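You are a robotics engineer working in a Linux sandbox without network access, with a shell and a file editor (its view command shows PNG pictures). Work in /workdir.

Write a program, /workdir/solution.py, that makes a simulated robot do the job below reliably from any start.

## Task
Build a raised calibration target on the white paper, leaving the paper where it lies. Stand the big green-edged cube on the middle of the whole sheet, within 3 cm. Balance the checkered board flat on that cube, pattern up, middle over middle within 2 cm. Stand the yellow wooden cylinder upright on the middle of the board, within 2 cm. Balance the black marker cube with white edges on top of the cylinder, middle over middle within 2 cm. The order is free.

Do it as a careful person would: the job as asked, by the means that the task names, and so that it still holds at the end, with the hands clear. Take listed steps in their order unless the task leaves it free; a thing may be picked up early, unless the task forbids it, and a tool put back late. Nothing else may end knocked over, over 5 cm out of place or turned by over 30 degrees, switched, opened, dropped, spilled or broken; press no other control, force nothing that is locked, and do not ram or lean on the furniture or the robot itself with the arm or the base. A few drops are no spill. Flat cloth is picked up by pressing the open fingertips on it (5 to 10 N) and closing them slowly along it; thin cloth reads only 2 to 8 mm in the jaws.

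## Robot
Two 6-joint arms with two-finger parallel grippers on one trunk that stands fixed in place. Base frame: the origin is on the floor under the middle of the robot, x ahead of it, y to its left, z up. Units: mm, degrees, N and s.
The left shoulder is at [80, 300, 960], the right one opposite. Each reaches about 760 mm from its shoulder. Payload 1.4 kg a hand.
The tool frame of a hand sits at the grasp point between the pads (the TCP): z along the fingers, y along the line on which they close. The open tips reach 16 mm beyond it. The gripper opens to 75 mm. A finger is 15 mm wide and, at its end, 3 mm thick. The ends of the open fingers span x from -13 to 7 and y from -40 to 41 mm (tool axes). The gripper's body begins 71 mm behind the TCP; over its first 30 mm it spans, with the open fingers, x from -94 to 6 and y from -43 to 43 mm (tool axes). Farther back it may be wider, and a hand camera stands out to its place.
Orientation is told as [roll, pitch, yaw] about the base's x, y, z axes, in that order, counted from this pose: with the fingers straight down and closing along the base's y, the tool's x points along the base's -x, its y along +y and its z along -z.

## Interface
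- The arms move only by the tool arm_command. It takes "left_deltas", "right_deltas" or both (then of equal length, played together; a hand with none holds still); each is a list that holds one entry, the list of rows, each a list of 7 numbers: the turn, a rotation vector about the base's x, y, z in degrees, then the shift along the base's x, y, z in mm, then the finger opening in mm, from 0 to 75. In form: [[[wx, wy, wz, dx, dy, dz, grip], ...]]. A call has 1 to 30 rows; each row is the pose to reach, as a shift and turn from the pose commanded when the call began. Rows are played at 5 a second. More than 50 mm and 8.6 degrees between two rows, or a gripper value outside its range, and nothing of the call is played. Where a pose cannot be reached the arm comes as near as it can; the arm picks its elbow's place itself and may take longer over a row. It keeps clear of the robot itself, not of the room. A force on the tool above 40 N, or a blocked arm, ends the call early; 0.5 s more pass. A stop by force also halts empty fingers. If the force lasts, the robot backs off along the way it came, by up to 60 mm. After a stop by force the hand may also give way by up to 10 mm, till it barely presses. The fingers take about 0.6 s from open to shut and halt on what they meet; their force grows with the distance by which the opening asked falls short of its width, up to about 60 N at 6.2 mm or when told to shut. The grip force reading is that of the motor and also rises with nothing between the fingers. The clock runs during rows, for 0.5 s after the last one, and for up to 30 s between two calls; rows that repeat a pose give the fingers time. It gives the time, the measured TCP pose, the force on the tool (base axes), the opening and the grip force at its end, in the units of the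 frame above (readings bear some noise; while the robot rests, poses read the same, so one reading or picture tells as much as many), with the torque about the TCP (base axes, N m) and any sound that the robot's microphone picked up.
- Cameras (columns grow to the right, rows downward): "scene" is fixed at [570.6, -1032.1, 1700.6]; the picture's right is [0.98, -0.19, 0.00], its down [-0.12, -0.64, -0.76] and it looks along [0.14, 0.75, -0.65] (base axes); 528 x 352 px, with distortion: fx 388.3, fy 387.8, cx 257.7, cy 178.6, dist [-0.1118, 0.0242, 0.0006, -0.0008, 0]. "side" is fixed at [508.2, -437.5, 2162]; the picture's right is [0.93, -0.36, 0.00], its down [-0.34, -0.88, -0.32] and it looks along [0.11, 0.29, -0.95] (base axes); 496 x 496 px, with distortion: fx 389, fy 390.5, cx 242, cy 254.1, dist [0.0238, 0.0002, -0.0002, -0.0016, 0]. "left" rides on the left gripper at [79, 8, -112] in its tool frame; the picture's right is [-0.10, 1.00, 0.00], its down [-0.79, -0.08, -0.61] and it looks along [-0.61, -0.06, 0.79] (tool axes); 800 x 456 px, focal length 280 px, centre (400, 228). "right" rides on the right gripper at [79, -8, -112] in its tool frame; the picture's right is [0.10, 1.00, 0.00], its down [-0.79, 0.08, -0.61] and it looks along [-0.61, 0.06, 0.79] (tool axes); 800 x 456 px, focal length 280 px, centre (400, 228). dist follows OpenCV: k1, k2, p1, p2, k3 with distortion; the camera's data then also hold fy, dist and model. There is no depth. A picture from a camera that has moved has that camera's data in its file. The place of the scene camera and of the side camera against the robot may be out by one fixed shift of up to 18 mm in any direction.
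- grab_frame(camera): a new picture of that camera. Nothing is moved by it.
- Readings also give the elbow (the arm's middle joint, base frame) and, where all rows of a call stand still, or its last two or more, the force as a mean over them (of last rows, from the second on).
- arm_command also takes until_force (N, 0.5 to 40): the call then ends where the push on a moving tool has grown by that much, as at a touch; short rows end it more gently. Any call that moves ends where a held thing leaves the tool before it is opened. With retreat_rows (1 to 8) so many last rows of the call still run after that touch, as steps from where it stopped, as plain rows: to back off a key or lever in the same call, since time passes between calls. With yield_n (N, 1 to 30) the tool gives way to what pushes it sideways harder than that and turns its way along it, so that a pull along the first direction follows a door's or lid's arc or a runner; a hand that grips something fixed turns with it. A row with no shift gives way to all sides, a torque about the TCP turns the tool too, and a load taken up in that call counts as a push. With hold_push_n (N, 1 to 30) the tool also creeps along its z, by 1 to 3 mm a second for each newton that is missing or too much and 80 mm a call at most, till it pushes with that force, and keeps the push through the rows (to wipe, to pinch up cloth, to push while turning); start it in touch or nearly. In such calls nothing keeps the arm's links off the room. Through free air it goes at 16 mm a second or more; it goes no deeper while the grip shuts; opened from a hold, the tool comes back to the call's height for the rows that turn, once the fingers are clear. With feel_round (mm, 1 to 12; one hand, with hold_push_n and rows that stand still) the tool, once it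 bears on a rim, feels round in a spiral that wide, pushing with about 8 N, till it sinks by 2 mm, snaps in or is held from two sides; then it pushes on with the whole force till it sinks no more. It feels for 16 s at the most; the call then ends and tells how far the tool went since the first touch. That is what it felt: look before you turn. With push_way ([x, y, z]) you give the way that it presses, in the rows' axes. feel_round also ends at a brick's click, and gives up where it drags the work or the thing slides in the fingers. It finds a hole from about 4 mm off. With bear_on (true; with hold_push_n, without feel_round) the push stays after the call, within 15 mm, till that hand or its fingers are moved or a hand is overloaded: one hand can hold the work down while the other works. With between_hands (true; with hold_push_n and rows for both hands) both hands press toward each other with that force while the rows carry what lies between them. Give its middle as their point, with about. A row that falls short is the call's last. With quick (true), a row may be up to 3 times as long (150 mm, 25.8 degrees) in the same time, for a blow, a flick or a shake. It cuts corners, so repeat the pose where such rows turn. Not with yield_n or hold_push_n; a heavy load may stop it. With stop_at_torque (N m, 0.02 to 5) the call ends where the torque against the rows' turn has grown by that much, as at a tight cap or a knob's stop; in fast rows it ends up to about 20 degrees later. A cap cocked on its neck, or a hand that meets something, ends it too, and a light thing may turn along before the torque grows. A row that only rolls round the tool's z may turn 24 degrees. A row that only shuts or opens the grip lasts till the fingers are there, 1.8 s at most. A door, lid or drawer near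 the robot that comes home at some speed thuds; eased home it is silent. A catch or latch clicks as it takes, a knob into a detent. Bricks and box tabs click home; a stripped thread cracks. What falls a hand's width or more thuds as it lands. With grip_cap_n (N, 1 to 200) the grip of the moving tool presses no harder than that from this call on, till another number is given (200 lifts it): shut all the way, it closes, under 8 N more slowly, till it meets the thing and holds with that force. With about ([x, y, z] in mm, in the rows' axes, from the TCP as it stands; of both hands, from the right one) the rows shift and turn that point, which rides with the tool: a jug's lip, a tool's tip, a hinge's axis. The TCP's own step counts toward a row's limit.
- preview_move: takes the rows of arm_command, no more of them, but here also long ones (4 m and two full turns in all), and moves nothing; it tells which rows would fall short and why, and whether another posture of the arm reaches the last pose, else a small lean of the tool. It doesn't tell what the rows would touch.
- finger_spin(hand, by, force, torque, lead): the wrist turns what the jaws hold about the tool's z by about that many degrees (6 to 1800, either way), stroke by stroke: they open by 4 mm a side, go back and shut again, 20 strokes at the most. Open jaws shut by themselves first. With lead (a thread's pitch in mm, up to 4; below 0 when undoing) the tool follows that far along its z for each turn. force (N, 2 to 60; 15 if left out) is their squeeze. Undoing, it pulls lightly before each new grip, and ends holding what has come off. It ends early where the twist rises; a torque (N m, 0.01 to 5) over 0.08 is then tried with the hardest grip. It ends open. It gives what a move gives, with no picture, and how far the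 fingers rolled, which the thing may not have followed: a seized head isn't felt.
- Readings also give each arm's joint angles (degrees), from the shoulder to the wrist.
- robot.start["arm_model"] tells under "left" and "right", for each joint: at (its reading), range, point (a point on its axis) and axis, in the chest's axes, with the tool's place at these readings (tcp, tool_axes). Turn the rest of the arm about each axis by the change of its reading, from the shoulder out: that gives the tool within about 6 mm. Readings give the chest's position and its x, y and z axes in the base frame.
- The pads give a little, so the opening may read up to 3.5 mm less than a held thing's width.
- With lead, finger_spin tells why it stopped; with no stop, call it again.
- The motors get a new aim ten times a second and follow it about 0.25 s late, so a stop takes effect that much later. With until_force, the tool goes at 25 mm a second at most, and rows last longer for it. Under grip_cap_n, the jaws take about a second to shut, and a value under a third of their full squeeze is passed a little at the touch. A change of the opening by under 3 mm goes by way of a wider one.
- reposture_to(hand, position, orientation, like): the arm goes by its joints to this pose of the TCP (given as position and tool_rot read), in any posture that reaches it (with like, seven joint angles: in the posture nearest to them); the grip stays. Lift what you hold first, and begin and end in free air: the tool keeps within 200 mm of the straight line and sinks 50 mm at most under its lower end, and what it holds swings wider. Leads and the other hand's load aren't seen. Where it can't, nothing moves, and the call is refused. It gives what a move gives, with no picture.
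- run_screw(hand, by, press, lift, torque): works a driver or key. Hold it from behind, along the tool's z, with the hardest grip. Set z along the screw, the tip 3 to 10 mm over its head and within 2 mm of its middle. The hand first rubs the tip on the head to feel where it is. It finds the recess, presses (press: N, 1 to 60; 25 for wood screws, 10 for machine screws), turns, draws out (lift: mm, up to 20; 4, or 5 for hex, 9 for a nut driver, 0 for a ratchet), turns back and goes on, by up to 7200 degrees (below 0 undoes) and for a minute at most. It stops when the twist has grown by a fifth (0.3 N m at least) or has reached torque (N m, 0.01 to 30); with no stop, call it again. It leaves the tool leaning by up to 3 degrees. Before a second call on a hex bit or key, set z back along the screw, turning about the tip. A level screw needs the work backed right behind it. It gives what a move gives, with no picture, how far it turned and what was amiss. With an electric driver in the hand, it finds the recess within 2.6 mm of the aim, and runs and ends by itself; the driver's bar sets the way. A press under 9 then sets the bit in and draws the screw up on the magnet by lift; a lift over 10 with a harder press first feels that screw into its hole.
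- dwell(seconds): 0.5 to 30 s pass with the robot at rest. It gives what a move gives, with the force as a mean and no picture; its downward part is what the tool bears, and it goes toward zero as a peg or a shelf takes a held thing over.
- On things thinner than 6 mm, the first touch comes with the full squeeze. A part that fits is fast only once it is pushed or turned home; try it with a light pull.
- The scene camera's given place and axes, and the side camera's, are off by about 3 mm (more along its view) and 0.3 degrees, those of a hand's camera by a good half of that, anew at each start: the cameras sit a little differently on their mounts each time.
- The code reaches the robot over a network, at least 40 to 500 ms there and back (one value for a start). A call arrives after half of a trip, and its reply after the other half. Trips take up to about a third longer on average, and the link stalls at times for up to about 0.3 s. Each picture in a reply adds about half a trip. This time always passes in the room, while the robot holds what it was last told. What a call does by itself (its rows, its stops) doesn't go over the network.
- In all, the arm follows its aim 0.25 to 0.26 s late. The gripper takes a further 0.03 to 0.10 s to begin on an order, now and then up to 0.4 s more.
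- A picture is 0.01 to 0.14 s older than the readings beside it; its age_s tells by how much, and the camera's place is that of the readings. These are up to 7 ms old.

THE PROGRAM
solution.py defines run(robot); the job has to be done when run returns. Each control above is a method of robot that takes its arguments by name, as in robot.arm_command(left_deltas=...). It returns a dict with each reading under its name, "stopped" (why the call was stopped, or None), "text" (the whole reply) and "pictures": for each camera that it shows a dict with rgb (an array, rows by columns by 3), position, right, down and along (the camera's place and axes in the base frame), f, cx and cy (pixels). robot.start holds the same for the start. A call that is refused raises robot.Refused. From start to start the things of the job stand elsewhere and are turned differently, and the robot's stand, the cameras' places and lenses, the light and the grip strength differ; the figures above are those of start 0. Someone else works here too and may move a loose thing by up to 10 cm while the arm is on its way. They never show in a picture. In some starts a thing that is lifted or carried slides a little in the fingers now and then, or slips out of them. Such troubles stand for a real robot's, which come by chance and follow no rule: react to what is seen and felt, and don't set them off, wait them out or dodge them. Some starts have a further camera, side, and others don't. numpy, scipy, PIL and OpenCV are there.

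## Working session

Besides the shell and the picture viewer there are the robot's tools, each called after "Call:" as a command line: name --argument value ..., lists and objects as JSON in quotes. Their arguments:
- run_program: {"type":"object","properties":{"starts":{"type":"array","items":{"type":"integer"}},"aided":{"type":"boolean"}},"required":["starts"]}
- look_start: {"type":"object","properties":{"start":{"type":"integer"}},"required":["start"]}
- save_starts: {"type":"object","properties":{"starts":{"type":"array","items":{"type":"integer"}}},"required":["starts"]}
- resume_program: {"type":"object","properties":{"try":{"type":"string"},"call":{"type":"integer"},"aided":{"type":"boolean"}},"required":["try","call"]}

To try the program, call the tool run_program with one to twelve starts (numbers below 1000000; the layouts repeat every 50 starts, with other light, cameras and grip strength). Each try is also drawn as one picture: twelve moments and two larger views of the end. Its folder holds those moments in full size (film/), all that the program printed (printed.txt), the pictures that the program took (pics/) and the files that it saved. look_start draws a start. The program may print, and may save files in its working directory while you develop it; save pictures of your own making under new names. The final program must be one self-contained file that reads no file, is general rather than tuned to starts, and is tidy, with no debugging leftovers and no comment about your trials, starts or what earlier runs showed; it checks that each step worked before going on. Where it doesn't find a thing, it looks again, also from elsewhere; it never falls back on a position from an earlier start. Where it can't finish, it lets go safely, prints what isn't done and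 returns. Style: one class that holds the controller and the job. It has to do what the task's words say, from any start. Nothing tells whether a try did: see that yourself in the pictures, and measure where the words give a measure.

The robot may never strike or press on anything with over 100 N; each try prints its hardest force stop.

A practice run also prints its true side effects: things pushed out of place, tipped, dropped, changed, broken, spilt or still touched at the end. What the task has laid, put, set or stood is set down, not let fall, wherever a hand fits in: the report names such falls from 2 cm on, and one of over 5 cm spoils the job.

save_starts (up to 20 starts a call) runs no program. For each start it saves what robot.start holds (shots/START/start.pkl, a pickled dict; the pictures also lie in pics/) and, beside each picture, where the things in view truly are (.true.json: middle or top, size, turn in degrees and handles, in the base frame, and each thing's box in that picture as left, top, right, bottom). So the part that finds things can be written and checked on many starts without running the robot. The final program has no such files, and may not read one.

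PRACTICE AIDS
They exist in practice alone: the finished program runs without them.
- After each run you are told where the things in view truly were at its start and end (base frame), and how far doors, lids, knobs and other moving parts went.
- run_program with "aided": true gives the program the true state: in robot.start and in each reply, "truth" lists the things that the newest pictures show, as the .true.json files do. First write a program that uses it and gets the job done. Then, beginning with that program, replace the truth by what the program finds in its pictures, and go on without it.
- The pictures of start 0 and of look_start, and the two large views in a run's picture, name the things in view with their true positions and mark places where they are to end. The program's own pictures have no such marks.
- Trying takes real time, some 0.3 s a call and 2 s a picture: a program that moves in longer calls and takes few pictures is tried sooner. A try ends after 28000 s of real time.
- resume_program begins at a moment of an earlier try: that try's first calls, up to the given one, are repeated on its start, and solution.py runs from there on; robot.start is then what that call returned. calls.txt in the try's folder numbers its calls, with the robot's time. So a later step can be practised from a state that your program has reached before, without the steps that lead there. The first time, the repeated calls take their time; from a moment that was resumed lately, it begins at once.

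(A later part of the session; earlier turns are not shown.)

```bash
cd /workdir/dev; cat p1*.py p2*.py
```

```text
"""Builds a raised calibration target on the paper: green cube, board, cylinder, marker cube.

The hand cameras fit edge models of the things. One Kalman filter joins these fits into the
things' places and into each arm's calibration. Grips and routes are chosen by searching a
kinematic and collision model. The board is too wide for the jaws, so it is first drawn over the
bench's front edge and then taken by its rim.

Units are mm and degrees. A pose is a 4 x 4 matrix in the base frame; most functions also take
stacks of poses.
"""
from itertools import product

import cv2
import numpy as np
from scipy.spatial.transform import Rotation

# ---------------------------------------------------------------- the things

BENCH_Z = 860.0
NEAREST_EDGE = 280.0
LAYERS = ("green", "board", "cylinder", "marker")
SIZE = {
    "paper": np.array([279.4, 215.9, 0.5]),
    "board": np.array([150.0, 110.0, 18.0]),
    "green": np.array([60.0, 60.0, 60.0]),
    "marker": np.array([50.0, 50.0, 50.0]),
    "cylinder": np.array([36.0, 36.0, 70.0]),
    "blue": np.array([40.0, 40.0, 40.0]),
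}
LABEL = {"paper": "paper", "board": "checkered board", "green": "green cube",
         "marker": "marker cube", "cylinder": "cylinder", "blue": "blue cube"}
WEIGHT = {"green": 1.4, "board": 2.0, "cylinder": 0.45, "marker": 1.0}  # N
SUPPORT = dict(zip(LAYERS, ("paper",) + LAYERS))
ALLOWED_OFFSET = {"green": 30.0, "board": 20.0, "cylinder": 20.0, "marker": 20.0}
WANTED_OFFSET = {"green": 25.0, "board": 11.0, "cylinder": 11.0, "marker": 11.0}

# Where a hand's camera looks first (y counts toward the hand's own side), and where it searches.
SURVEY_POINTS = [(480, 280), (620, 250), (580, 60), (470, 80)]
SEARCH_POINTS = [(x, y) for y in (0, -200, 200, -400, 400) for x in (420, 570, 720)]

# ---------------------------------------------------------------- the robot

SIDE = {"left": 1, "right": -1}
OTHER = {"left": "right", "right": "left"}
OPEN = 75.0
SHOULDER, UPPER_ARM, FOREARM, WRIST_LINK, FOREARM_BEND = 20.0, 264.0, 252.2, 73.9, 13.77
LEAST_FOLD = 10.0  # The elbow is never straightened further.
TCP_TO_WRIST = np.array([-43.6, 0.0, -166.6])
JOINT_LOW = np.array([-110.0, -80.0, 20.0, -88.0, -88.0, -118.0])
JOINT_HIGH = np.array([110.0, 118.0, 172.0, 88.0, 88.0, 118.0])
COMPLIANCE = np.array([0.72, 0.72, 0.72, 5.7, 5.7, 5.7])  # degrees per N m
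IDLE_LAG = np.array([0.2, 0.0, 0.15, 0.2, 0.28, 0.27])
LAG_PER_LEVER = np.array([0.0, 1.7, 0.85, 2.5, 2.5, 0.0])
HAND_MIDDLE = np.array([-30.0, 0.0, -100.0])
ARM_BERTH = 100.0  # The radius of the room that is left to the other arm.
PLATFORM_MIDDLE, PLATFORM_HALF = np.array([20.0, 0.0, 835.0]), np.array([150.0, 425.0, 27.0])
FINGERS_DOWN = np.diag([-1.0, 1.0, -1.0, 1.0])

# Spheres (x, y, z, radius) in the tool frame; a finger's y counts from its inner face.
FINGER_SPHERES = np.array(
    [(x, 2.5, z, 2.5) for x in (-10.5, -3, 4.5) for z in (13.5, 0)]
    + [(x, 4, -15, 4) for x in (-15, -6, 3)] + [(x, 7, -32, 7) for x in (-30, -15, 0)]
    + [(x, 10, -48, 10) for x in (-52, -28, -3)] + [(x, 13, -62, 13) for x in (-78, -54, -30, -6)])
BODY_SPHERES = np.array(
    [(x, y, -86, 17) for x in (-79, -44, -9) for y in (-33, 0, 33)]
    + [(-44, 0, z, 32) for z in (-115, -142, -167)] + [(x, 0, -120, 7) for x in (5, 30, 55)])
CAMERA_SPHERE = {hand: (85, 8 * side, -120, 18) for hand, side in SIDE.items()}
HAND_OUTLINE = np.array([(0, 0, -15), (-45, 0, -85), (-45, 0, -160), (55, 0, -120)])
FOREARM_SPHERES = np.array([(0, 0, z, 40) for z in (-252, -190, -126, -63, 0)])
WRIST_SPHERES = np.array([(0, 0, 35, 35), (45, 0, 0, 35)])
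PARKED = {hand: np.array([40.0 * side, -10.0, 105.0, 50.0, 0.0, 0.0]) for hand, side in SIDE.items()}

# How far an arm may be from its readings: joint zeros, base pose, camera mount, joint play.
ARM_SPREAD = np.array([0.6, 0.6, 0.7, 3.0, 2.0, 3.0,
                       9.0, 3.0, 3.0, 0.4, 0.4, 0.1,
                       1.7, 1.7, 1.7, 0.2, 0.2, 0.2,
                       0.1, 0.1, 0.1, 0.15, 0.15, 0.15])
ZEROS, BASE, MOUNT, PLAY = (slice(i, i + 6) for i in (0, 6, 12, 18))

# The filter's state: the errors of both arms, then a small step of each thing's pose.
SLOT = {"left": slice(0, 24), "right": slice(24, 48),
        **{name: slice(48 + 6 * i, 54 + 6 * i) for i, name in enumerate(SIZE)}}
ANYWHERE, ANYWHERE_FLAT = [60, 60, 60, 30, 30, 30], [60, 60, 0.4, 0.25, 0.25, 30]


# ---------------------------------------------------------------- poses and kinematics

def about(axis, degrees):
    """Turn about the axis "x", "y" or "z"."""
    angle = np.radians(np.asarray(degrees, float))
    i, j = {"x": (1, 2), "y": (2, 0), "z": (0, 1)}[axis]
    pose = np.tile(np.eye(4), angle.shape + (1, 1))
    pose[..., i, i] = pose[..., j, j] = np.cos(angle)
    pose[..., j, i], pose[..., i, j] = np.sin(angle), -np.sin(angle)
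    return pose


def shift(vector):
    vector = np.asarray(vector, float)
    pose = np.tile(np.eye(4), vector.shape[:-1] + (1, 1))
    pose[..., :3, 3] = vector
    return pose


def rise(height):
    return shift(np.multiply.outer(height, [0.0, 0.0, 1.0]))


def inverse(pose):
    return np.linalg.inv(pose)


def carry_points(pose, points):
    return points @ np.swapaxes(pose[..., :3, :3], -1, -2) + pose[..., None, :3, 3]


def nudged(pose, step):
    """The pose shifted by step[:3] and turned about its own origin by the vector step[3:]."""
    result = pose.copy()
    result[:3, 3] += step[:3]
    result[:3, :3] = cv2.Rodrigues(np.radians(step[3:]))[0] @ pose[:3, :3]
    return result


def step_between(start, end):
    """The step for which nudged(start, step) is end."""
    turn = Rotation.from_matrix(end[:3, :3] @ start[:3, :3].T).as_rotvec(degrees=True)
    return np.r_[end[:3, 3] - start[:3, 3], turn]


def distance(a, b):
    return float(np.linalg.norm(a[:3, 3] - b[:3, 3]))


def bearing(vector):
    return np.degrees(np.arctan2(vector[..., 1], vector[..., 0]))


def tilt(pose):
    return float(np.degrees(np.arccos(np.clip(pose[2, 2], -1, 1))))


def pointing(heading, pitch, roll=0.0):
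    """Tool orientation: pitch 0 is straight down, 90 is level along the heading."""
    return about("z", heading) @ about("y", -np.asarray(pitch)) @ about("z", roll) @ FINGERS_DOWN


def read_pose(reply, hand):
    turn = np.eye(4)
    turn[:3, :3] = Rotation.from_euler("xyz", reply[f"{hand}_tool_rot"], degrees=True).as_matrix()
    return shift(reply[f"{hand}_position"]) @ turn @ FINGERS_DOWN


def arm_frames(joints):
    """Poses of elbow, forearm's end, wrist and tool, seen from the arm's foot."""
    swing, shoulder, elbow, pitch, yaw, roll = np.moveaxis(joints, -1, 0)
    upper = about("z", swing) @ shift([SHOULDER, 0, 0]) @ about("y", shoulder) @ rise(UPPER_ARM)
    fore = upper @ about("y", elbow - FOREARM_BEND) @ rise(FOREARM)
    wrist = fore @ about("y", pitch + FOREARM_BEND - 180) @ rise(-WRIST_LINK)
    tool = wrist @ about("x", yaw) @ about("z", roll) @ FINGERS_DOWN @ shift(-TCP_TO_WRIST)
    return upper, fore, wrist, tool


def arm_joints(tool):
    """Joint angles for a tool pose seen from the arm's foot; too far a pose gives a stretched arm."""
    wrist = (tool @ shift(TCP_TO_WRIST))[..., :3, 3]
    swing = bearing(wrist)
    local = about("z", -swing) @ tool @ FINGERS_DOWN
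    yaw = -np.arcsin(np.clip(local[..., 1, 2], -1, 1))
    lean = np.arctan2(local[..., 0, 2], local[..., 2, 2])
    roll = np.arctan2(local[..., 1, 0], local[..., 1, 1])
    out = np.hypot(wrist[..., 0], wrist[..., 1]) - SHOULDER + WRIST_LINK * np.sin(lean)
    up = wrist[..., 2] + WRIST_LINK * np.cos(lean)
    fold = (out ** 2 + up ** 2 - UPPER_ARM ** 2 - FOREARM ** 2) / (2 * UPPER_ARM * FOREARM)
    fold = np.arccos(np.clip(fold, -1, np.cos(np.radians(LEAST_FOLD))))
    shoulder = np.arctan2(out, up) - np.arctan2(FOREARM * np.sin(fold),
                                                UPPER_ARM + FOREARM * np.cos(fold))
    elbow = fold + np.radians(FOREARM_BEND)
    angles = np.degrees([shoulder, elbow, lean + np.pi - shoulder - elbow, yaw, roll])
    return np.stack([swing, *angles], axis=-1)


def levers(joints, point):
    """By how many metres a point of the tool frame rises for a radian of each joint."""
    up, down = ((arm_frames(joints[..., None, :] + step)[-1] @ shift(point))[..., 2, 3]
                for step in (np.eye(6), -np.eye(6)))
    return (up - down) / np.radians(2) / 1000


def joint_lag(joints):
    """How far friction lets each joint trail its command; it grows with the weight that the joint bears."""
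    return IDLE_LAG + LAG_PER_LEVER * np.abs(levers(joints, HAND_MIDDLE))


def load_sag(joints, name, grip):
    """How far each joint must be sent on to bear a held thing's weight."""
    return COMPLIANCE * WEIGHT[name] * levers(joints, inverse(grip)[:3, 3])


def within_limits(joints):
    return np.clip(joints, JOINT_LOW + 1, JOINT_HIGH - 1)


def joint_path(*stops):
    """Joint angles in small steps through the stops."""
    legs = [np.linspace(a, b, int(np.abs(b - a).max() / 1.5) + 2)[1:] for a, b in zip(stops, stops[1:])]
    return np.vstack([stops[0], *legs])


def joint_margin(joints):
    """The least way that a joint has left; for the elbow, 3 mm of spare reach count as a degree."""
    fold = np.radians(joints[..., 2] - FOREARM_BEND)
    spare_reach = (UPPER_ARM + FOREARM) * (1 - np.cos(fold / 2))
    return np.minimum(np.minimum(joints - JOINT_LOW, JOINT_HIGH - joints).min(axis=-1), spare_reach / 3 - 1)


def straight_line(start, end, spacing):
    step = step_between(start, end)
    count = int(max(np.linalg.norm(step[:3]) / spacing, np.linalg.norm(step[3:]) / 4)) + 1
    return np.array([nudged(start, step * t) for t in np.linspace(0, 1, count + 1)])


FOOT = {hand: shift([60.0, 300.0 * side, 960.0]) for hand, side in SIDE.items()}


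# ---------------------------------------------------------------- shapes

CUBE_TURNS = np.array([face @ about("z", spin) for spin in (0, 90, 180, 270) for face in (
    np.eye(4), about("x", 90), about("x", -90), about("y", 90), about("y", -90), about("x", 180))])


def corners(name):
    if name != "cylinder":
        return np.array(list(product((-0.5, 0.5), repeat=3))) * SIZE[name]
    angles = np.radians(np.arange(0, 360, 10))
    return np.array([(np.cos(a), np.sin(a), end) for a in angles for end in (-1, 1)]) * SIZE[name] / 2


def skin(name):
    """Points spread over a thing's surface."""
    axes = [np.linspace(-size / 2, size / 2, int(size / 28) + 2) for size in SIZE[name]]
    points = np.array(list(product(*axes)))
    if name == "cylinder":
        points[:, :2] *= SIZE[name][0] / 2 / np.maximum(np.hypot(*points.T[:2]), 1)[:, None]
    return points


def box_distance(points, half):
    outside = np.abs(points) - half
    return np.linalg.norm(np.maximum(outside, 0), axis=-1) + np.minimum(outside.max(axis=-1), 0)


def thing_distance(name, pose, points):
    local = (points - pose[:3, 3]) @ pose[:3, :3]
    if name == "cylinder":
        local = np.stack([np.hypot(local[..., 0], local[..., 1]), local[..., 2]], axis=-1)
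        return box_distance(local, SIZE[name][1:] / 2)
    return box_distance(local, SIZE[name] / 2)


def likest(name, pose, model):
    """Of the poses in which the thing looks just the same, the one turned most like model."""
    if name == "cylinder":
        axis = pose[:3, 2] * (1 if pose[:3, 2] @ model[:3, 2] >= 0 else -1)
        turn = Rotation.align_vectors([axis], [model[:3, 2]])[0].as_rotvec(degrees=True)
        return nudged(model, np.r_[pose[:3, 3] - model[:3, 3], turn])
    turns = {"board": np.eye(4)[None], "paper": about("z", [0, 180])}.get(name, CUBE_TURNS)
    options = pose @ turns
    return options[np.argmax((options[:, :3, :3] * model[:3, :3]).sum(axis=(1, 2)))]


def standing(name, place, yaw, level):
    return shift([place[0], place[1], level + SIZE[name][2] / 2]) @ about("z", yaw)


def top_of(name, pose):
    return float(carry_points(pose, corners(name))[:, 2].max())


def bottom_of(name, pose):
    return float(carry_points(pose, corners(name))[:, 2].min())


# ---------------------------------------------------------------- grips

def block_grips(*seats):
    """Tool poses in an upright thing's frame with the jaws closing level, and what each costs.

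    A seat is the TCP's height over the middle and how far it stays short of it.
    """
    choices = list(product(seats, range(-40, 96, 4)))
    return (np.array([rise(height) @ pointing(0, pitch) @ rise(-short) for (height, short), pitch in choices]),
            np.array([0.004 * height + 0.02 * short + 0.001 * abs(pitch - 30)
                      for (height, short), pitch in choices]))


def rim_grips():
    """Tool poses in the board's frame with the jaws round its rim, and what each costs."""
    half = SIZE["board"] / 2 - [RIM_DEPTH, RIM_DEPTH, 9]
    grips, costs = [], []
    for x, y, heading, roll in product(np.linspace(-1, 1, 7), np.linspace(-1, 1, 5), range(0, 360, 15), (-90, 90)):
        grip = shift(half * [x, y, 0]) @ pointing(heading, 90, roll)
        middle = inverse(grip)[:3, 3]
        parts = np.vstack([BODY_SPHERES, CAMERA_SPHERE["left"]])
        room = box_distance(carry_points(grip, parts[:, :3]), SIZE["board"] / 2) - parts[:, 3]
        pad = box_distance(carry_points(grip, PAD_CORNERS), SIZE["board"] / 2 + [0, 0, 50])
        if max(abs(x), abs(y)) == 1 and room.min() > 12 and pad.max() < -3 and middle[2] > 0:
            grips.append(grip)
            costs.append(0.002 * np.linalg.norm(middle) + 0.003 * abs(middle[0]))
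    return np.array(grips), np.array(costs)


RIM_DEPTH = 16.0
PAD_CORNERS = np.array(list(product((-9, 6), [0], (0, 14))))
GRIPS = {"green": block_grips((3, 0), (13, 0), (13, 10)), "marker": block_grips((3, 0), (10, 0), (10, 7)),
         "cylinder": block_grips((8, 0), (20, 0), (12, 8), (22, 7)), "board": rim_grips()}
GRIP_WIDTH = {"green": 60.0, "board": 18.0, "cylinder": 36.0, "marker": 50.0}
APPROACH_WIDTH = {"green": OPEN, "board": 52.0, "cylinder": OPEN, "marker": OPEN}
BACK_OFF, LIFT, HOVER = 60.0, 30.0, 10.0
FOOTHOLD = 16.0  # So far behind the bench's edge the overhanging board's middle stays.
HOOK_HEIGHT, HOOK_GAP, HOOK_LIFT = 5.0, 12.0, 50.0
LAST_PULL = 40.0  # With so much of the pull left, the board is looked at again.
FINGERTIP = np.array([7.0, 0.0, 16.0])
SIGHT = np.array([-0.30, 0.0, 0.95])  # Along this the hand camera sees past the fingers.
FAST, CARRYING, SLOW, CREEPING = 40.0, 26.0, 12.0, 5.0  # mm a row


def alike_frames(name, pose):
    """The frames in which a resting cube or cylinder may be gripped with the jaws closing level."""
    pose = likest(name, pose, np.eye(4))
    if name != "cylinder":
        return pose @ about("z", range(0, 360, 90))
    if tilt(pose) < 45:
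        return pose @ about("z", range(0, 360, 8))
    return shift(pose[:3, 3]) @ np.array([about("z", bearing(pose[:3, 2]) + end) @ about("y", 90) @ about("z", spin)
                                          for end in (0, 180) for spin in (0, 180)])


def hook_pose(side, pitch, aside, gap):
< truncated lines 340-358 >
... "blue": (1.0, 1.5)}.items()}
RESTING_TURNS = {
    "paper": [about("z", range(0, 180, 30))], "board": [about("z", range(0, 360, 30))],
    "cylinder": [np.eye(4)[None], about("z", range(0, 180, 30)) @ about("y", 90)],
    **{name: [about("z", range(0, 90, 18))] for name in ("green", "marker", "blue")}}
# Steps that bring the board's squares onto themselves, and so can deceive a fit.
CHECKER_ALIASES = [shift([15 * i, 15 * j + 12 * flip, 0]) @ about("z", 180 * flip)
                   for i, j, flip in product(range(-2, 3), range(-2, 3), (0, 1))
                   if (i + j + flip) % 2 == 0 and abs(i) + abs(j) <= 2]


def frame_edges(middle, half, spacing, outward, gap):
    """Edge samples round a rectangle: point, way to the brighter side, face normal, spacing, gap.

    The gap is how far off the edge may be searched before a like one comes.
    """
    rows = []
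    for axis, side in product((0, 1), (-1, 1)):
        count = max(2, round(2 * half[1 - axis] / spacing))
        for along in (np.arange(count) + 0.5) / count * 2 - 1:
            point, way = np.array(middle, float), np.zeros(3)
            point[axis] += side * half[axis]
            point[1 - axis] += along * (half[1 - axis] - 1)
            way[axis] = side * outward
            rows.append([*point, *way, 0, 0, 1, spacing, gap])
    return np.array(rows)


def cube_print(name, squares):
    face = np.vstack([frame_edges((0, 0, SIZE[name][2] / 2), (half, half), 4, outward, gap)
                      for half, outward, gap in squares])
    return np.vstack([np.hstack([face[:, i:i + 3] @ turn[:3, :3].T for i in (0, 3, 6)] + [face[:, 9:]])
                      for turn in CUBE_TURNS[:6]])


PRINTED = {
    "paper": ("white", frame_edges((0, 0, 0), SIZE["paper"] / 2, 8, -1, 60)),
    "board": ("grey", np.vstack([frame_edges((15 * i - 52.5, 15 * j - 24, 9), (7.5, 7.5), 7, 1, 12)
                                 for i in range(8) for j in range(5) if (i + j) % 2 == 0])),
    "green": ("grey", cube_print("green", [(16, 1, 5), (20, -1, 4.5)])),
    "marker": ("grey", cube_print("marker", [(21, 1, 6)])),
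}


def picture_pose(picture):
    pose = shift(picture["position"])
    axes = np.array([picture["right"], picture["down"], picture["along"]], float).T
    pose[:3, :3] = Rotation.from_matrix(axes).as_matrix()
    return pose


def project(view, points):
    """Pixels and depths of points in the base frame."""
    local = (points - view["pose"][:3, 3]) @ view["pose"][:3, :3]
    return local[..., :2] / np.maximum(local[..., 2:], 1) * view["f"] + view["centre"], local[..., 2]


def sample(image, pixels):
    pixels = np.atleast_2d(pixels[..., 0]).astype("f4"), np.atleast_2d(pixels[..., 1]).astype("f4")
    return cv2.remap(image, *pixels, cv2.INTER_LINEAR, borderMode=cv2.BORDER_REPLICATE)


def make_view(picture, mount, opening):
    """A hand camera's picture as channels, with a mask of what its own hand leaves free."""
    rgb = cv2.GaussianBlur(picture["rgb"].astype("f4"), (0, 0), 0.7)
    r, g, b = np.moveaxis(rgb, -1, 0)
    warm = np.maximum(r, g)
    view = {
        "f": picture["f"], "centre": np.array([picture["cx"], picture["cy"]]) - 0.5,
        "pose": mount, "mount": mount, "opening": opening,
        "rgb": rgb, "grey": 70 * np.log(rgb.mean(axis=2) + 12), "white": rgb.min(axis=2), "dark": 255 - rgb.max(axis=2),
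        "pale": 120 * np.minimum((b + 8) / (warm + 8), 1),
        "green": 150 * np.maximum((g - np.maximum(r, b)) / (g + 20), -0.1),
        "blue": 150 * np.maximum((b - warm) / (b + 20), -0.1),
        "yellow": 250 * np.maximum((np.minimum(r, g) - b) / (warm + 20), 0.3),
    }
    finger = np.array([(7, 0, 17), (-13, 0, 17), (7, 4, 17), (7, 27, -58), (7, 27, -75),
                       (7, 0, -75), (-85, 0, -60)]) + [0, opening / 2, 0]
    body = np.array(list(product((-94, 7), (-60, 60), (-125, -62))))
    hidden = np.zeros(rgb.shape[:2], np.uint8)
    for part in (finger, finger * [1, -1, 1], body):
        cv2.fillConvexPoly(hidden, cv2.convexHull(project(view, part)[0].astype(np.int32)), 1)
    hidden[[0, -1]] = hidden[:, [0, -1]] = 1
    view["free"] = 1 - cv2.dilate(hidden, np.ones((9, 9), np.uint8))
    wood = (view["free"] > 0) & (r > g * 1.15) & (g > b * 1.5) & (r > 80)
    view["wood"] = {key: float(np.median(view[key][wood])) if wood.any() else 0.0
                    for key in ("white", "dark", "pale", "yellow")}
    return view


def mask_spheres(view, middles, radii):
    """Marks what these spheres may hide as not free."""
    for pixel, depth, radius in zip(*project(view, middles), radii):
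        if depth > 20:
            cv2.circle(view["free"], tuple(pixel.astype(int).tolist()), int(view["f"] * (radius + 4) / depth), 0, -1)


def in_sight(view, points, name=None):
    """Which points lie in the picture, behind neither the hand nor another thing."""
    pixels, depth = project(view, points)
    in_hand = carry_points(view["mount"] @ inverse(view["pose"]), points)
    in_jaws = box_distance(in_hand, np.array([60, view["opening"] / 2 + 2, 55])) < 0
    visible = (depth > 20) & ((sample(view["free"], pixels).reshape(depth.shape) > 0) | in_jaws)
    for other, pose in view["things"].items():
        if other not in (name, "paper"):
            local = (points - pose[:3, 3]) @ pose[:3, :3]
            ray = (view["pose"][:3, 3] - points) @ pose[:3, :3] + 1e-9
            half = SIZE[other] / 2 + [1.5, 1.5, -2]
            near, far = np.sort([(-half - local) / ray, (half - local) / ray], axis=0)
            visible &= np.maximum(near.max(axis=-1), 0) >= np.minimum(far.min(axis=-1), 1)
    return visible


def printed_edges(view, name, pose):
    """Visible samples of the print: point, normal in the picture, and length, gap and probe in pixels."""
    table = PRINTED[name][1]
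    points = carry_points(pose, table[:, :3])
    way, facing = table[:, 3:6] @ pose[:3, :3].T, table[:, 6:9] @ pose[:3, :3].T
    ray = view["pose"][:3, 3] - points
    pixels = project(view, points)[0]
    along = project(view, points + np.cross(way, facing))[0] - pixels
    length = np.linalg.norm(along, axis=1) + 1e-9
    normals = along[:, ::-1] * [1, -1] / length[:, None]
    across = (normals * (project(view, points + way)[0] - pixels)).sum(axis=1)
    gaps = np.abs(across) * table[:, 10]
    keep = ((ray * facing).sum(axis=1) > 0.12 * np.linalg.norm(ray, axis=1)) & (gaps > 2.2)
    edges = np.column_stack([points, normals * np.sign(across)[:, None], length * table[:, 9], gaps,
                             np.minimum(gaps / 4, 3)])
    return edges[keep & in_sight(view, points, name)]


def outline_edges(view, name, pose):
    """Visible samples of the silhouette (of the board: its white top), in the same form."""
    points = carry_points(pose, corners(name)[1::2] if name == "board" else corners(name))
    pixels, depth = project(view, points)
    if depth.min() < 20:
        return np.empty((0, 8))
    hull = cv2.convexHull(pixels.astype("f4"), returnPoints=False).ravel()
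    rows, probe = [], np.clip(4 * view["f"] / depth.mean(), 2.5, 9)
    for i, j in zip(hull, np.roll(hull, 1)):
        along = pixels[j] - pixels[i]
        length = np.hypot(*along) + 1e-9
        normal = np.array([along[1], -along[0]]) / length
        normal *= np.sign(normal @ (pixels.mean(axis=0) - pixels[i]))
        count = min(int(length / 5) + 1, 30)
        rows += [[*(points[i] + (points[j] - points[i]) * (k + 0.5) / count), *normal, length / count, 40, probe]
                 for k in range(count)]
    edges = np.array(rows)
    return edges[in_sight(view, edges[:, :3], name)]


def match_edges(view, channel, edges, reach):
    """How far along its normal each sample finds its edge in the picture; nan where it finds none.

    An edge lies where the colour changes fastest. The channel has to climb across it, unless it
    is a clear silhouette. That climb is the second row of the result.
    """
    if not len(edges):
        return np.empty((2, 0))
    offsets = np.arange(-reach - 1, reach + 1.01, 0.5)
    normals, gaps, probes = edges[:, None, 3:5], edges[:, 6:7], edges[:, None, 7:]
    pixels = project(view, edges[:, :3])[0][:, None] + normals * offsets[:, None]
    colour = sample(view["rgb"], pixels)
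    slope = np.linalg.norm(colour[:, 2:] - colour[:, :-2], axis=-1)
    before, here, after = slope[:, :-2], slope[:, 1:-1], slope[:, 2:]
    pixels, offsets = pixels[:, 2:-2], offsets[2:-2]
    climb = (sample(view[channel], pixels + normals * probes)
             - sample(view[channel], pixels - normals * np.minimum(probes, 3)))
    plausible = (climb > LEAST_CLIMB) | ((here > CLEAR_SLOPE) & (climb > -LEAST_CLIMB) & (channel in HUES))
    peak = (here >= before) & (here >= after) & (here > LEAST_SLOPE) & plausible & (np.abs(offsets) <= gaps)
    merit = peak * np.maximum(climb, LEAST_CLIMB) * np.sqrt(here) * np.exp(-0.5 * (offsets / reach) ** 2)
    best = np.arange(len(edges)), merit.argmax(axis=1)
    bend = np.minimum((before - 2 * here + after)[best], -1e-3)
    found = np.where(peak[best], offsets[best[1]] + 0.25 * (before - after)[best] / bend, np.nan)
    return np.array([found, climb[best]])


def edge_sets(view, name, pose):
    """Channel and samples of a thing's edges; the set that proves the thing best comes first."""
    sets = [(PRINTED[name][0], printed_edges(view, name, pose))] if name in PRINTED else []
    if name in OUTLINE_CHANNEL:
        sets.append((OUTLINE_CHANNEL[name], outline_edges(view, name, pose)))
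    return sets


def fit_pose(view, name, guess, spread, reach):
    """Fits a thing's edges to the picture, searching from `reach` pixels down to two.

    Gives the pose, its information matrix and its judgement. `spread` is the guess's covariance.
    """
    pose, prior, information = guess, np.linalg.inv(spread), np.zeros((6, 6))
    reaches = [r for r in (30, 22, 16, 12, 9, 6, 4) if r <= reach] + [3, 2, 2]
    for reach in reaches:
        sets = edge_sets(view, name, pose)
        if len(sets) == 2 and reach > 8 and len(sets[1][1]) > 10:
            sets = sets[1:]
        edges = np.vstack([edges for _, edges in sets])
        found = np.concatenate([match_edges(view, *each, reach)[0] for each in sets])
        trust = np.concatenate([np.full(len(e), 0.1 if k else 1.0) for k, (_, e) in enumerate(sets)])
        trust *= np.minimum(edges[:, 5] / 5, 1)
        edges, trust, found = (a[np.isfinite(found)] for a in (edges, trust, found))
        if len(edges) < 8:
            return None
        pixels, depth = project(view, edges[:, :3])
        normals = edges[:, 3:5]
        outward = (normals * (pixels - view["centre"])).sum(axis=1)
        gain = np.column_stack([normals * view["f"], -outward]) / depth[:, None] @ view["pose"][:3, :3].T
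        gain = np.hstack([gain, np.radians(np.cross(edges[:, :3] - pose[:3, 3], gain))])
        noise, step = max(0.6, reach / 4), np.zeros(6)
        for softness in (3, 1.5, 1):
            weight = trust / (noise ** 2 + ((found - gain @ step) / softness) ** 2)
            information = gain.T @ (gain * weight[:, None])
            step = np.linalg.solve(information + prior,
                                   gain.T @ (weight * found) + prior @ step_between(pose, guess))
        pose = nudged(pose, step)
    return {"pose": pose, "information": information, **judge_pose(view, name, pose)}


def judge_pose(view, name, pose):
    """The share of a thing's edges that the picture bears out, their length, and a merit to compare by."""
    slack = max(1.2, 0.6 * view["f"] / distance(pose, view["pose"]))
    shares, lengths, merit = [], [], 0.0
    for k, (channel, edges) in enumerate(edge_sets(view, name, pose)):
        found, climb = match_edges(view, channel, edges, 3)
        good = edges[:, 5] * (np.abs(found) < slack + 0.8 * k) / (edges[:, 5].sum() + 1e-9)
        shares.append(good.sum())
        lengths.append(edges[:, 5].sum())
        merit += (0.5 if k else 1) * good @ (1 + np.tanh(climb / 150))
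        if channel == "green" or (channel in HUES and not k):
            shares[0] *= good @ (climb > LEAST_CLIMB) > 0.3
    return {"share": shares[0], "merit": merit, "length": lengths[0]}


def convincing(fit, share):
    return fit is not None and fit["share"] >= share and fit["length"] >= 100


def best_fit(fits, share):
    return max((fit for fit in fits if convincing(fit, share)), key=lambda fit: fit["merit"], default=None)


def part_in_sight(view, name, pose):
    return in_sight(view, carry_points(pose, skin(name)), name).mean()


def blob_middles(view, name, channel, height):
    """Places at this height where the picture has a patch of about the thing's colour and size."""
    wood = view["wood"]
    level = {"white": wood["white"] * 1.3 + 55, "dark": 255 - (255 - wood["dark"]) * 0.5,
             "pale": wood["pale"] + 30, "yellow": wood["yellow"] + 28, "green": 15, "blue": 25}[channel]
    mask = ((view[channel] > level) & (view["free"] > 0)).astype(np.uint8)
    if channel != "white":
        mask = cv2.morphologyEx(mask, cv2.MORPH_CLOSE, np.ones((9, 9), np.uint8))
    mask = cv2.morphologyEx(mask, cv2.MORPH_OPEN, np.ones((3, 3), np.uint8))
    camera, places = view["pose"], []
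    for contour in cv2.findContours(mask, cv2.RETR_EXTERNAL, cv2.CHAIN_APPROX_SIMPLE)[0]:
        hull = cv2.convexHull(contour)[:, 0]
        rays = np.column_stack([(hull - view["centre"]) / view["f"], np.ones(len(hull))]) @ camera[:3, :3].T
        if cv2.contourArea(hull) < 120 or rays[:, 2].max() > -0.03 or camera[2, 3] < height + 10:
            continue
        patch = (camera[:2, 3] + rays[:, :2] * (height - camera[2, 3]) / rays[:, 2:]).astype("f4")
        place = np.r_[cv2.minAreaRect(patch)[0], height]
        whole = project(view, corners(name) + place)[0].astype("f4")
        part = cv2.contourArea(hull) / (cv2.contourArea(cv2.convexHull(whole)) + 1e-9)
        if 0.2 < part < 1.8 and 280 < place[0] < 1000 and abs(place[1]) < 650:
            places.append(place)
    return places


def find_front_edge(view):
    """The x at which the bench's top begins, or None if the picture does not show it well."""
    xs, ys = np.arange(240, 640, 0.5), np.arange(-450, 450, 6.0)
    points = np.stack(np.meshgrid(xs, ys, [BENCH_Z]), axis=-1)[:, :, 0]
    pixels, depth = project(view, points)
    usable = in_sight(view, points) & (depth < 450)
    wood = sample(view["pale"], pixels) < view["wood"]["pale"] + 11
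    samples = []
    for seen, top in zip(usable, wood):
        runs = np.convolve(seen & top, np.ones(30), "valid") == 30
        first = runs.argmax()
        if runs.any() and first >= 30 and seen[first - 30:first].all() and top[first - 30:first].mean() < 0.3:
            samples.append(xs[first])
    if len(samples) < 15:
        return None
    edge = np.median(samples)
    slant = (edge - view["pose"][0, 3]) / (view["pose"][2, 3] - BENCH_Z)
    agreed = np.mean(np.abs(samples - edge) < 3) > 0.7 and abs(slant) < 0.9
    return edge + VENEER * max(slant, 0) if agreed else None
```

```bash
cd /workdir/dev; tail -5 p1*.py; head -20 p2*.py; cat p3*.py
```

```text
def hook_pose(side, pitch, aside, gap):
    """Tool pose with the fingertips behind a side of the board, given by a frame at its foot."""
    behind = (SIZE["board"][2] - HOOK_HEIGHT) * np.tan(np.radians(pitch)) + gap
    return side @ shift([behind, aside, HOOK_HEIGHT]) @ pointing(0, pitch) @ shift(-FINGERTIP)

# ---------------------------------------------------------------- vision

# The picture channel in which a thing stands out from the bench, and those that hint at it.
OUTLINE_CHANNEL = {"board": "pale", "green": "green", "marker": "pale", "cylinder": "yellow",
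                   "blue": "blue"}
BLOB_CHANNELS = {"paper": ["white"], "board": ["dark", "white"], "green": ["green"],
                 "marker": ["dark", "pale"], "cylinder": ["yellow"], "blue": ["blue"]}
HUES = set(OUTLINE_CHANNEL.values())
LEAST_SLOPE, CLEAR_SLOPE, LEAST_CLIMB = 4.0, 15.0, 12.0
VENEER = 5.0  # So far down the bench's front has the colour of its top.

# The least error of a fitted pose, and the turns from which a search sets out.
FIT_FLOOR = {name: np.repeat(floor, 3) for name, floor in {
    "paper": (0.6, 0.3), "board": (0.4, 0.25), "green": (0.4, 0.5), "marker": (0.4, 0.5),
    "cylinder": (1.2, 2.0), "blue": (1.0, 1.5)}.items()}
RESTING_TURNS = {
    "paper": [about("z", range(0, 180, 30))], "board": [about("z", range(0, 360, 30))],
    "cylinder": [np.eye(4)[None], about("z", range(0, 180, 30)) @ about("y", 90)],
    **{name: [about("z", range(0, 90, 18))] for name in ("green", "marker", "blue")}}


# ---------------------------------------------------------------- the controller and the job

class TowerBuilder:
    """Finds the things, keeps the arms calibrated, and stacks the four layers."""

    def __init__(self, robot):
        self.robot = robot
        self.note(robot.start)
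        self.command = dict(self.measured)
        self.opening = dict.fromkeys(SIDE, OPEN)
        self.sag = {hand: np.zeros(6) for hand in SIDE}
        self.mount = {hand: inverse(self.measured[hand]) @ picture_pose(robot.start["pictures"][hand])
                      for hand in SIDE}
        self.errors = {hand: np.zeros(len(ARM_SPREAD)) for hand in SIDE}
        self.covariance = np.diag(np.r_[ARM_SPREAD, ARM_SPREAD, np.ones(6 * len(SIZE))] ** 2)
        self.things = {}
        self.held = {}
        self.doubted = set()
        self.edge = NEAREST_EDGE
        self.random = np.random.default_rng(0)
        self.unrest = 0.0
        self.placings = dict.fromkeys(LAYERS, 0)
        self.failed_placings = 0

    # ------------------------------------------------------------ where the arms are

    def note(self, reply):
        self.reading = reply
        self.measured = {hand: read_pose(reply, hand) for hand in SIDE}

    def joints(self, hand):
        return arm_joints(inverse(FOOT[hand]) @ self.measured[hand])

    def width(self, hand):
        return self.reading[f"{hand}_gripper_width"]

    def links(self, hand, joints, errors=None):
        """True poses of elbow, forearm's end, wrist and tool at these joint readings."""
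        errors = self.errors[hand] if errors is None else errors
        foot = nudged(FOOT[hand], errors[BASE])
        return [foot @ frame for frame in arm_frames(joints + errors[ZEROS] + errors[PLAY])]

    def tool(self, hand):
        return self.links(hand, self.joints(hand))[-1]

    def camera(self, hand, joints, errors):
        return self.links(hand, joints, errors)[-1] @ nudged(self.mount[hand], errors[MOUNT])

    def joints_for(self, hand, tool):
        """The joint readings at which the tool truly has this pose."""
        errors = self.errors[hand]
        return arm_joints(inverse(nudged(FOOT[hand], errors[BASE])) @ tool) - errors[ZEROS] - errors[PLAY]

    # ------------------------------------------------------------ where the things are

    def scene(self):
        """The poses of all known things, those in a hand included."""
        return {**self.things, **{name: self.tool(hand) @ inverse(grip)
                                  for hand, (name, grip) in self.held.items()}}

    def level_under(self, name, pose):
        """The height of what a thing at this pose rests on."""
        level = BENCH_Z
        for other, lower in self.things.items():
            probe = np.r_[pose[:2, 3], lower[2, 3]]
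            if other != name and lower[2, 3] < pose[2, 3] - 20 and thing_distance(other, lower, probe) < 3:
                level = max(level, top_of(other, lower))
        return level

    def resting(self, name, pose):
        """The nearest pose in which the thing stands flat, or the cylinder lies, on what is under it."""
        pose = likest(name, pose, np.eye(4))
        if name == "cylinder" and tilt(pose) > 45:
            turn = about("z", bearing(pose[:3, 2])) @ about("y", 90)
        else:
            turn = about("z", bearing(pose[:3, 0]))
        return shift([*pose[:2, 3], self.level_under(name, pose) - bottom_of(name, turn)]) @ turn

    def forget(self, slot, spread):
        self.covariance[slot, :] = self.covariance[:, slot] = 0
        self.covariance[slot, slot] = np.diag(np.square(spread))

    def assume(self, name, pose, spread):
        self.things[name] = pose
        self.forget(SLOT[name], spread)

    def loosen(self, hand):
        """After a move the joints sit anew in their play."""
        start = SLOT[hand].start
        self.errors[hand][PLAY] *= 0.5
        play = slice(start + PLAY.start, start + PLAY.stop)
        self.covariance[play, :] *= 0.5
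        self.covariance[:, play] *= 0.5
        self.covariance[play, play] += np.diag(ARM_SPREAD[PLAY] ** 2) * (3 if hand in self.held else 0.75)

    def sensitivity(self, view, name, pose):
        """How the pose at which a thing is seen changes with the filter's state."""
        matrix = np.zeros((6, len(self.covariance)))
        matrix[:, SLOT[name]] = np.eye(6)
        matrix[:, SLOT[view["hand"]]] = -view["drift"]
        matrix[:3, SLOT[view["hand"]]] -= np.radians(
            np.cross(view["drift"][3:].T, pose[:3, 3] - view["pose"][:3, 3])).T
        return matrix

    def fuse(self, view, name, fit):
        """Kalman update with one fit; False if it does not agree with what is known."""
        pose = self.things[name]
        seen = step_between(pose, likest(name, fit["pose"], pose))
        ray = pose[:3, 3] - view["pose"][:3, 3]
        noise = np.linalg.inv(fit["information"] + np.eye(6) * 1e-4) * 2 + np.diag(FIT_FLOOR[name] ** 2)
        noise[:3, :3] += np.outer(ray, ray) * (FIT_FLOOR[name][0] * 0.01) ** 2
        matrix = self.sensitivity(view, name, pose)
        weight = np.linalg.inv(matrix @ self.covariance @ matrix.T + noise)
        if seen @ weight @ seen > 28:
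            return False
        gain = self.covariance @ matrix.T @ weight
        change, keep = gain @ seen, np.eye(len(gain)) - gain @ matrix
        self.covariance = keep @ self.covariance @ keep.T + gain @ noise @ gain.T
        for hand in SIDE:
            self.errors[hand] += change[SLOT[hand]]
        self.things = {other: nudged(pose, change[SLOT[other]]) for other, pose in self.things.items()}
        return True

    def adopt(self, view, name, fit):
        """Takes a fit as the new place of a thing: resting if that agrees, else as it is seen."""
        before = dict(self.things), self.covariance.copy()
        self.assume(name, self.resting(name, fit["pose"]), ANYWHERE_FLAT)
        if self.fuse(view, name, fit):
            return True
        if name != "paper" and convincing(fit, 0.9) and bottom_of(name, fit["pose"]) > BENCH_Z - 4:
            self.assume(name, fit["pose"], ANYWHERE)
            return self.fuse(view, name, fit)
        self.things, self.covariance = before
        return False

    def expected_spread(self, view, name, pose, own):
        """Covariance of the pose at which a thing should appear, given its own spread."""
        matrix = self.sensitivity(view, name, pose)
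        matrix[:, SLOT[name]] = 0
        return matrix @ self.covariance @ matrix.T + np.diag(np.square(own))

    def track(self, view, name):
        """Fits a thing near the pose at which it is expected."""
        pose = self.things[name]
        spread = self.expected_spread(view, name, pose, [3, 3, 1, 1, 1, 3])
        scale = view["f"] / max(distance(pose, view["pose"]), 80)
        reach = 2.5 * scale * np.sqrt(np.diag(spread)[:3].max())
        fits = [fit_pose(view, name, pose, spread, pixels) for pixels in (4, max(reach, 9))]
        return best_fit(fits, 0.7)

    def track_held(self, view, holder):
        """Fits a thing between the pads, where it can only slide or swivel. False if it is not seen."""
        (name, grip), tool = self.held[holder], self.tool(holder)
        pose = tool @ inverse(grip)
        axes = np.kron(np.eye(2), tool[:3, :3])
        firm = [4, 1.5, 4, 0.3, 0.3, 0.3] if holder == view["hand"] else [5, 4, 5, 1.5, 2, 1.5]
        spreads = [axes @ np.diag(np.square(firm) + [0, 0, 0, 0, swivel ** 2, 0]) @ axes.T for swivel in (0, 6)]
        best = None
        for slide in (0, 6, 12, 18):
            steps = {(x, 0, z, 0, 0, 0) for x, z in product(range(-slide, slide + 1, 6), repeat=2)
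                     if max(abs(x), abs(z)) == slide}
            fits = [fit_pose(view, name, nudged(pose, axes @ step), spread, 9)
                    for step, spread in product(steps, spreads)]
            for fit in fits[1::2]:
                if fit:
                    fit["merit"] -= 0.15
            best = best_fit([best, *fits], 0.7)
            if slide >= 6 and convincing(best, 0.85):
                break
        if best:
            self.held[holder] = name, inverse(likest(name, best["pose"], pose)) @ tool
        return best is not None

    def search(self, view, name):
        """Fits a thing to each patch of its colour, wherever it may have come to rest."""
        levels = [BENCH_Z] + [top_of(other, pose) for other, pose in self.things.items()
                              if other in LAYERS and name in LAYERS[LAYERS.index(other) + 1:][:2]]
        fits = []
        for level, turns, channel in product(levels, RESTING_TURNS[name], BLOB_CHANNELS[name]):
            for place in blob_middles(view, name, channel, level - bottom_of(name, turns[0])):
                if any(thing_distance(other, pose, place) < 5 for other, pose in view["things"].items()
                       if other not in (name, "paper")):
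                    continue
                for guess in shift(place) @ turns:
                    spread = self.expected_spread(view, name, guess, [25, 25, 2, 2, 2, 15])
                    fits.append(fit_pose(view, name, guess, spread, 30))
        best = best_fit(fits, 0.4)
        if best and name == "board":
            spread = self.expected_spread(view, name, best["pose"], [4, 4, 2, 2, 2, 3])
            fits += [fit_pose(view, name, best["pose"] @ step, spread, 4) for step in CHECKER_ALIASES]
        best = best_fit(fits, 0.8)
        return best if best and part_in_sight(view, name, best["pose"]) > 0.6 else None

    def take_view(self, hand):
        """A new picture of a hand's camera, with the way its pose depends on the arm's errors."""
        picture = self.robot.grab_frame(camera=hand)["pictures"][hand]
        self.measured[hand] = picture_pose(picture) @ inverse(self.mount[hand])
        self.loosen(hand)
        view = make_view(picture, self.mount[hand], self.width(hand))
        joints, errors = self.joints(hand), self.errors[hand]
        camera = self.camera(hand, joints, errors)
        view.update(hand=hand, pose=camera, drift=np.array(
            [step_between(camera, self.camera(hand, joints, errors + step)) * 10
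             for step in np.eye(len(errors)) * 0.1]).T)
        mask_spheres(view, *self.spheres(OTHER[hand], self.joints(OTHER[hand]), self.width(OTHER[hand])))
        return view

    def look(self, hand, *wanted):
        """Takes a picture and updates all that it shows. Gives the names of the things seen."""
        view = self.take_view(hand)
        joints, errors, wanted = self.joints(hand), self.errors[hand], {*wanted, *self.doubted}
        holders = {name: holder for holder, (name, _) in self.held.items()}
        seen = set()
        for name in sorted(SIZE, key=lambda name: (name in holders, name not in self.things)):
            view["pose"], view["things"] = self.camera(hand, joints, errors), self.scene()
            known = name in self.things
            fit = self.track(view, name) if known else None
            if name in holders:
                if self.track_held(view, holders[name]):
                    seen.add(name)
            elif fit and self.fuse(view, name, fit):
                seen.add(name)
            elif fit or not known or name in wanted or part_in_sight(view, name, self.things[name]) > 0.7:
                fit = best_fit([fit, self.search(view, name)], 0.8)
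                if fit and self.adopt(view, name, fit):
                    seen.add(name)
        view["pose"], view["things"] = self.camera(hand, joints, errors), self.scene()
        edge = find_front_edge(view) if seen - set(holders) and "board" in view["things"] else None
        if edge is not None and ("edge" in wanted or abs(edge - self.edge) < 8):
            self.edge = edge
            seen.add("edge")
        self.doubted -= seen
        return seen
```

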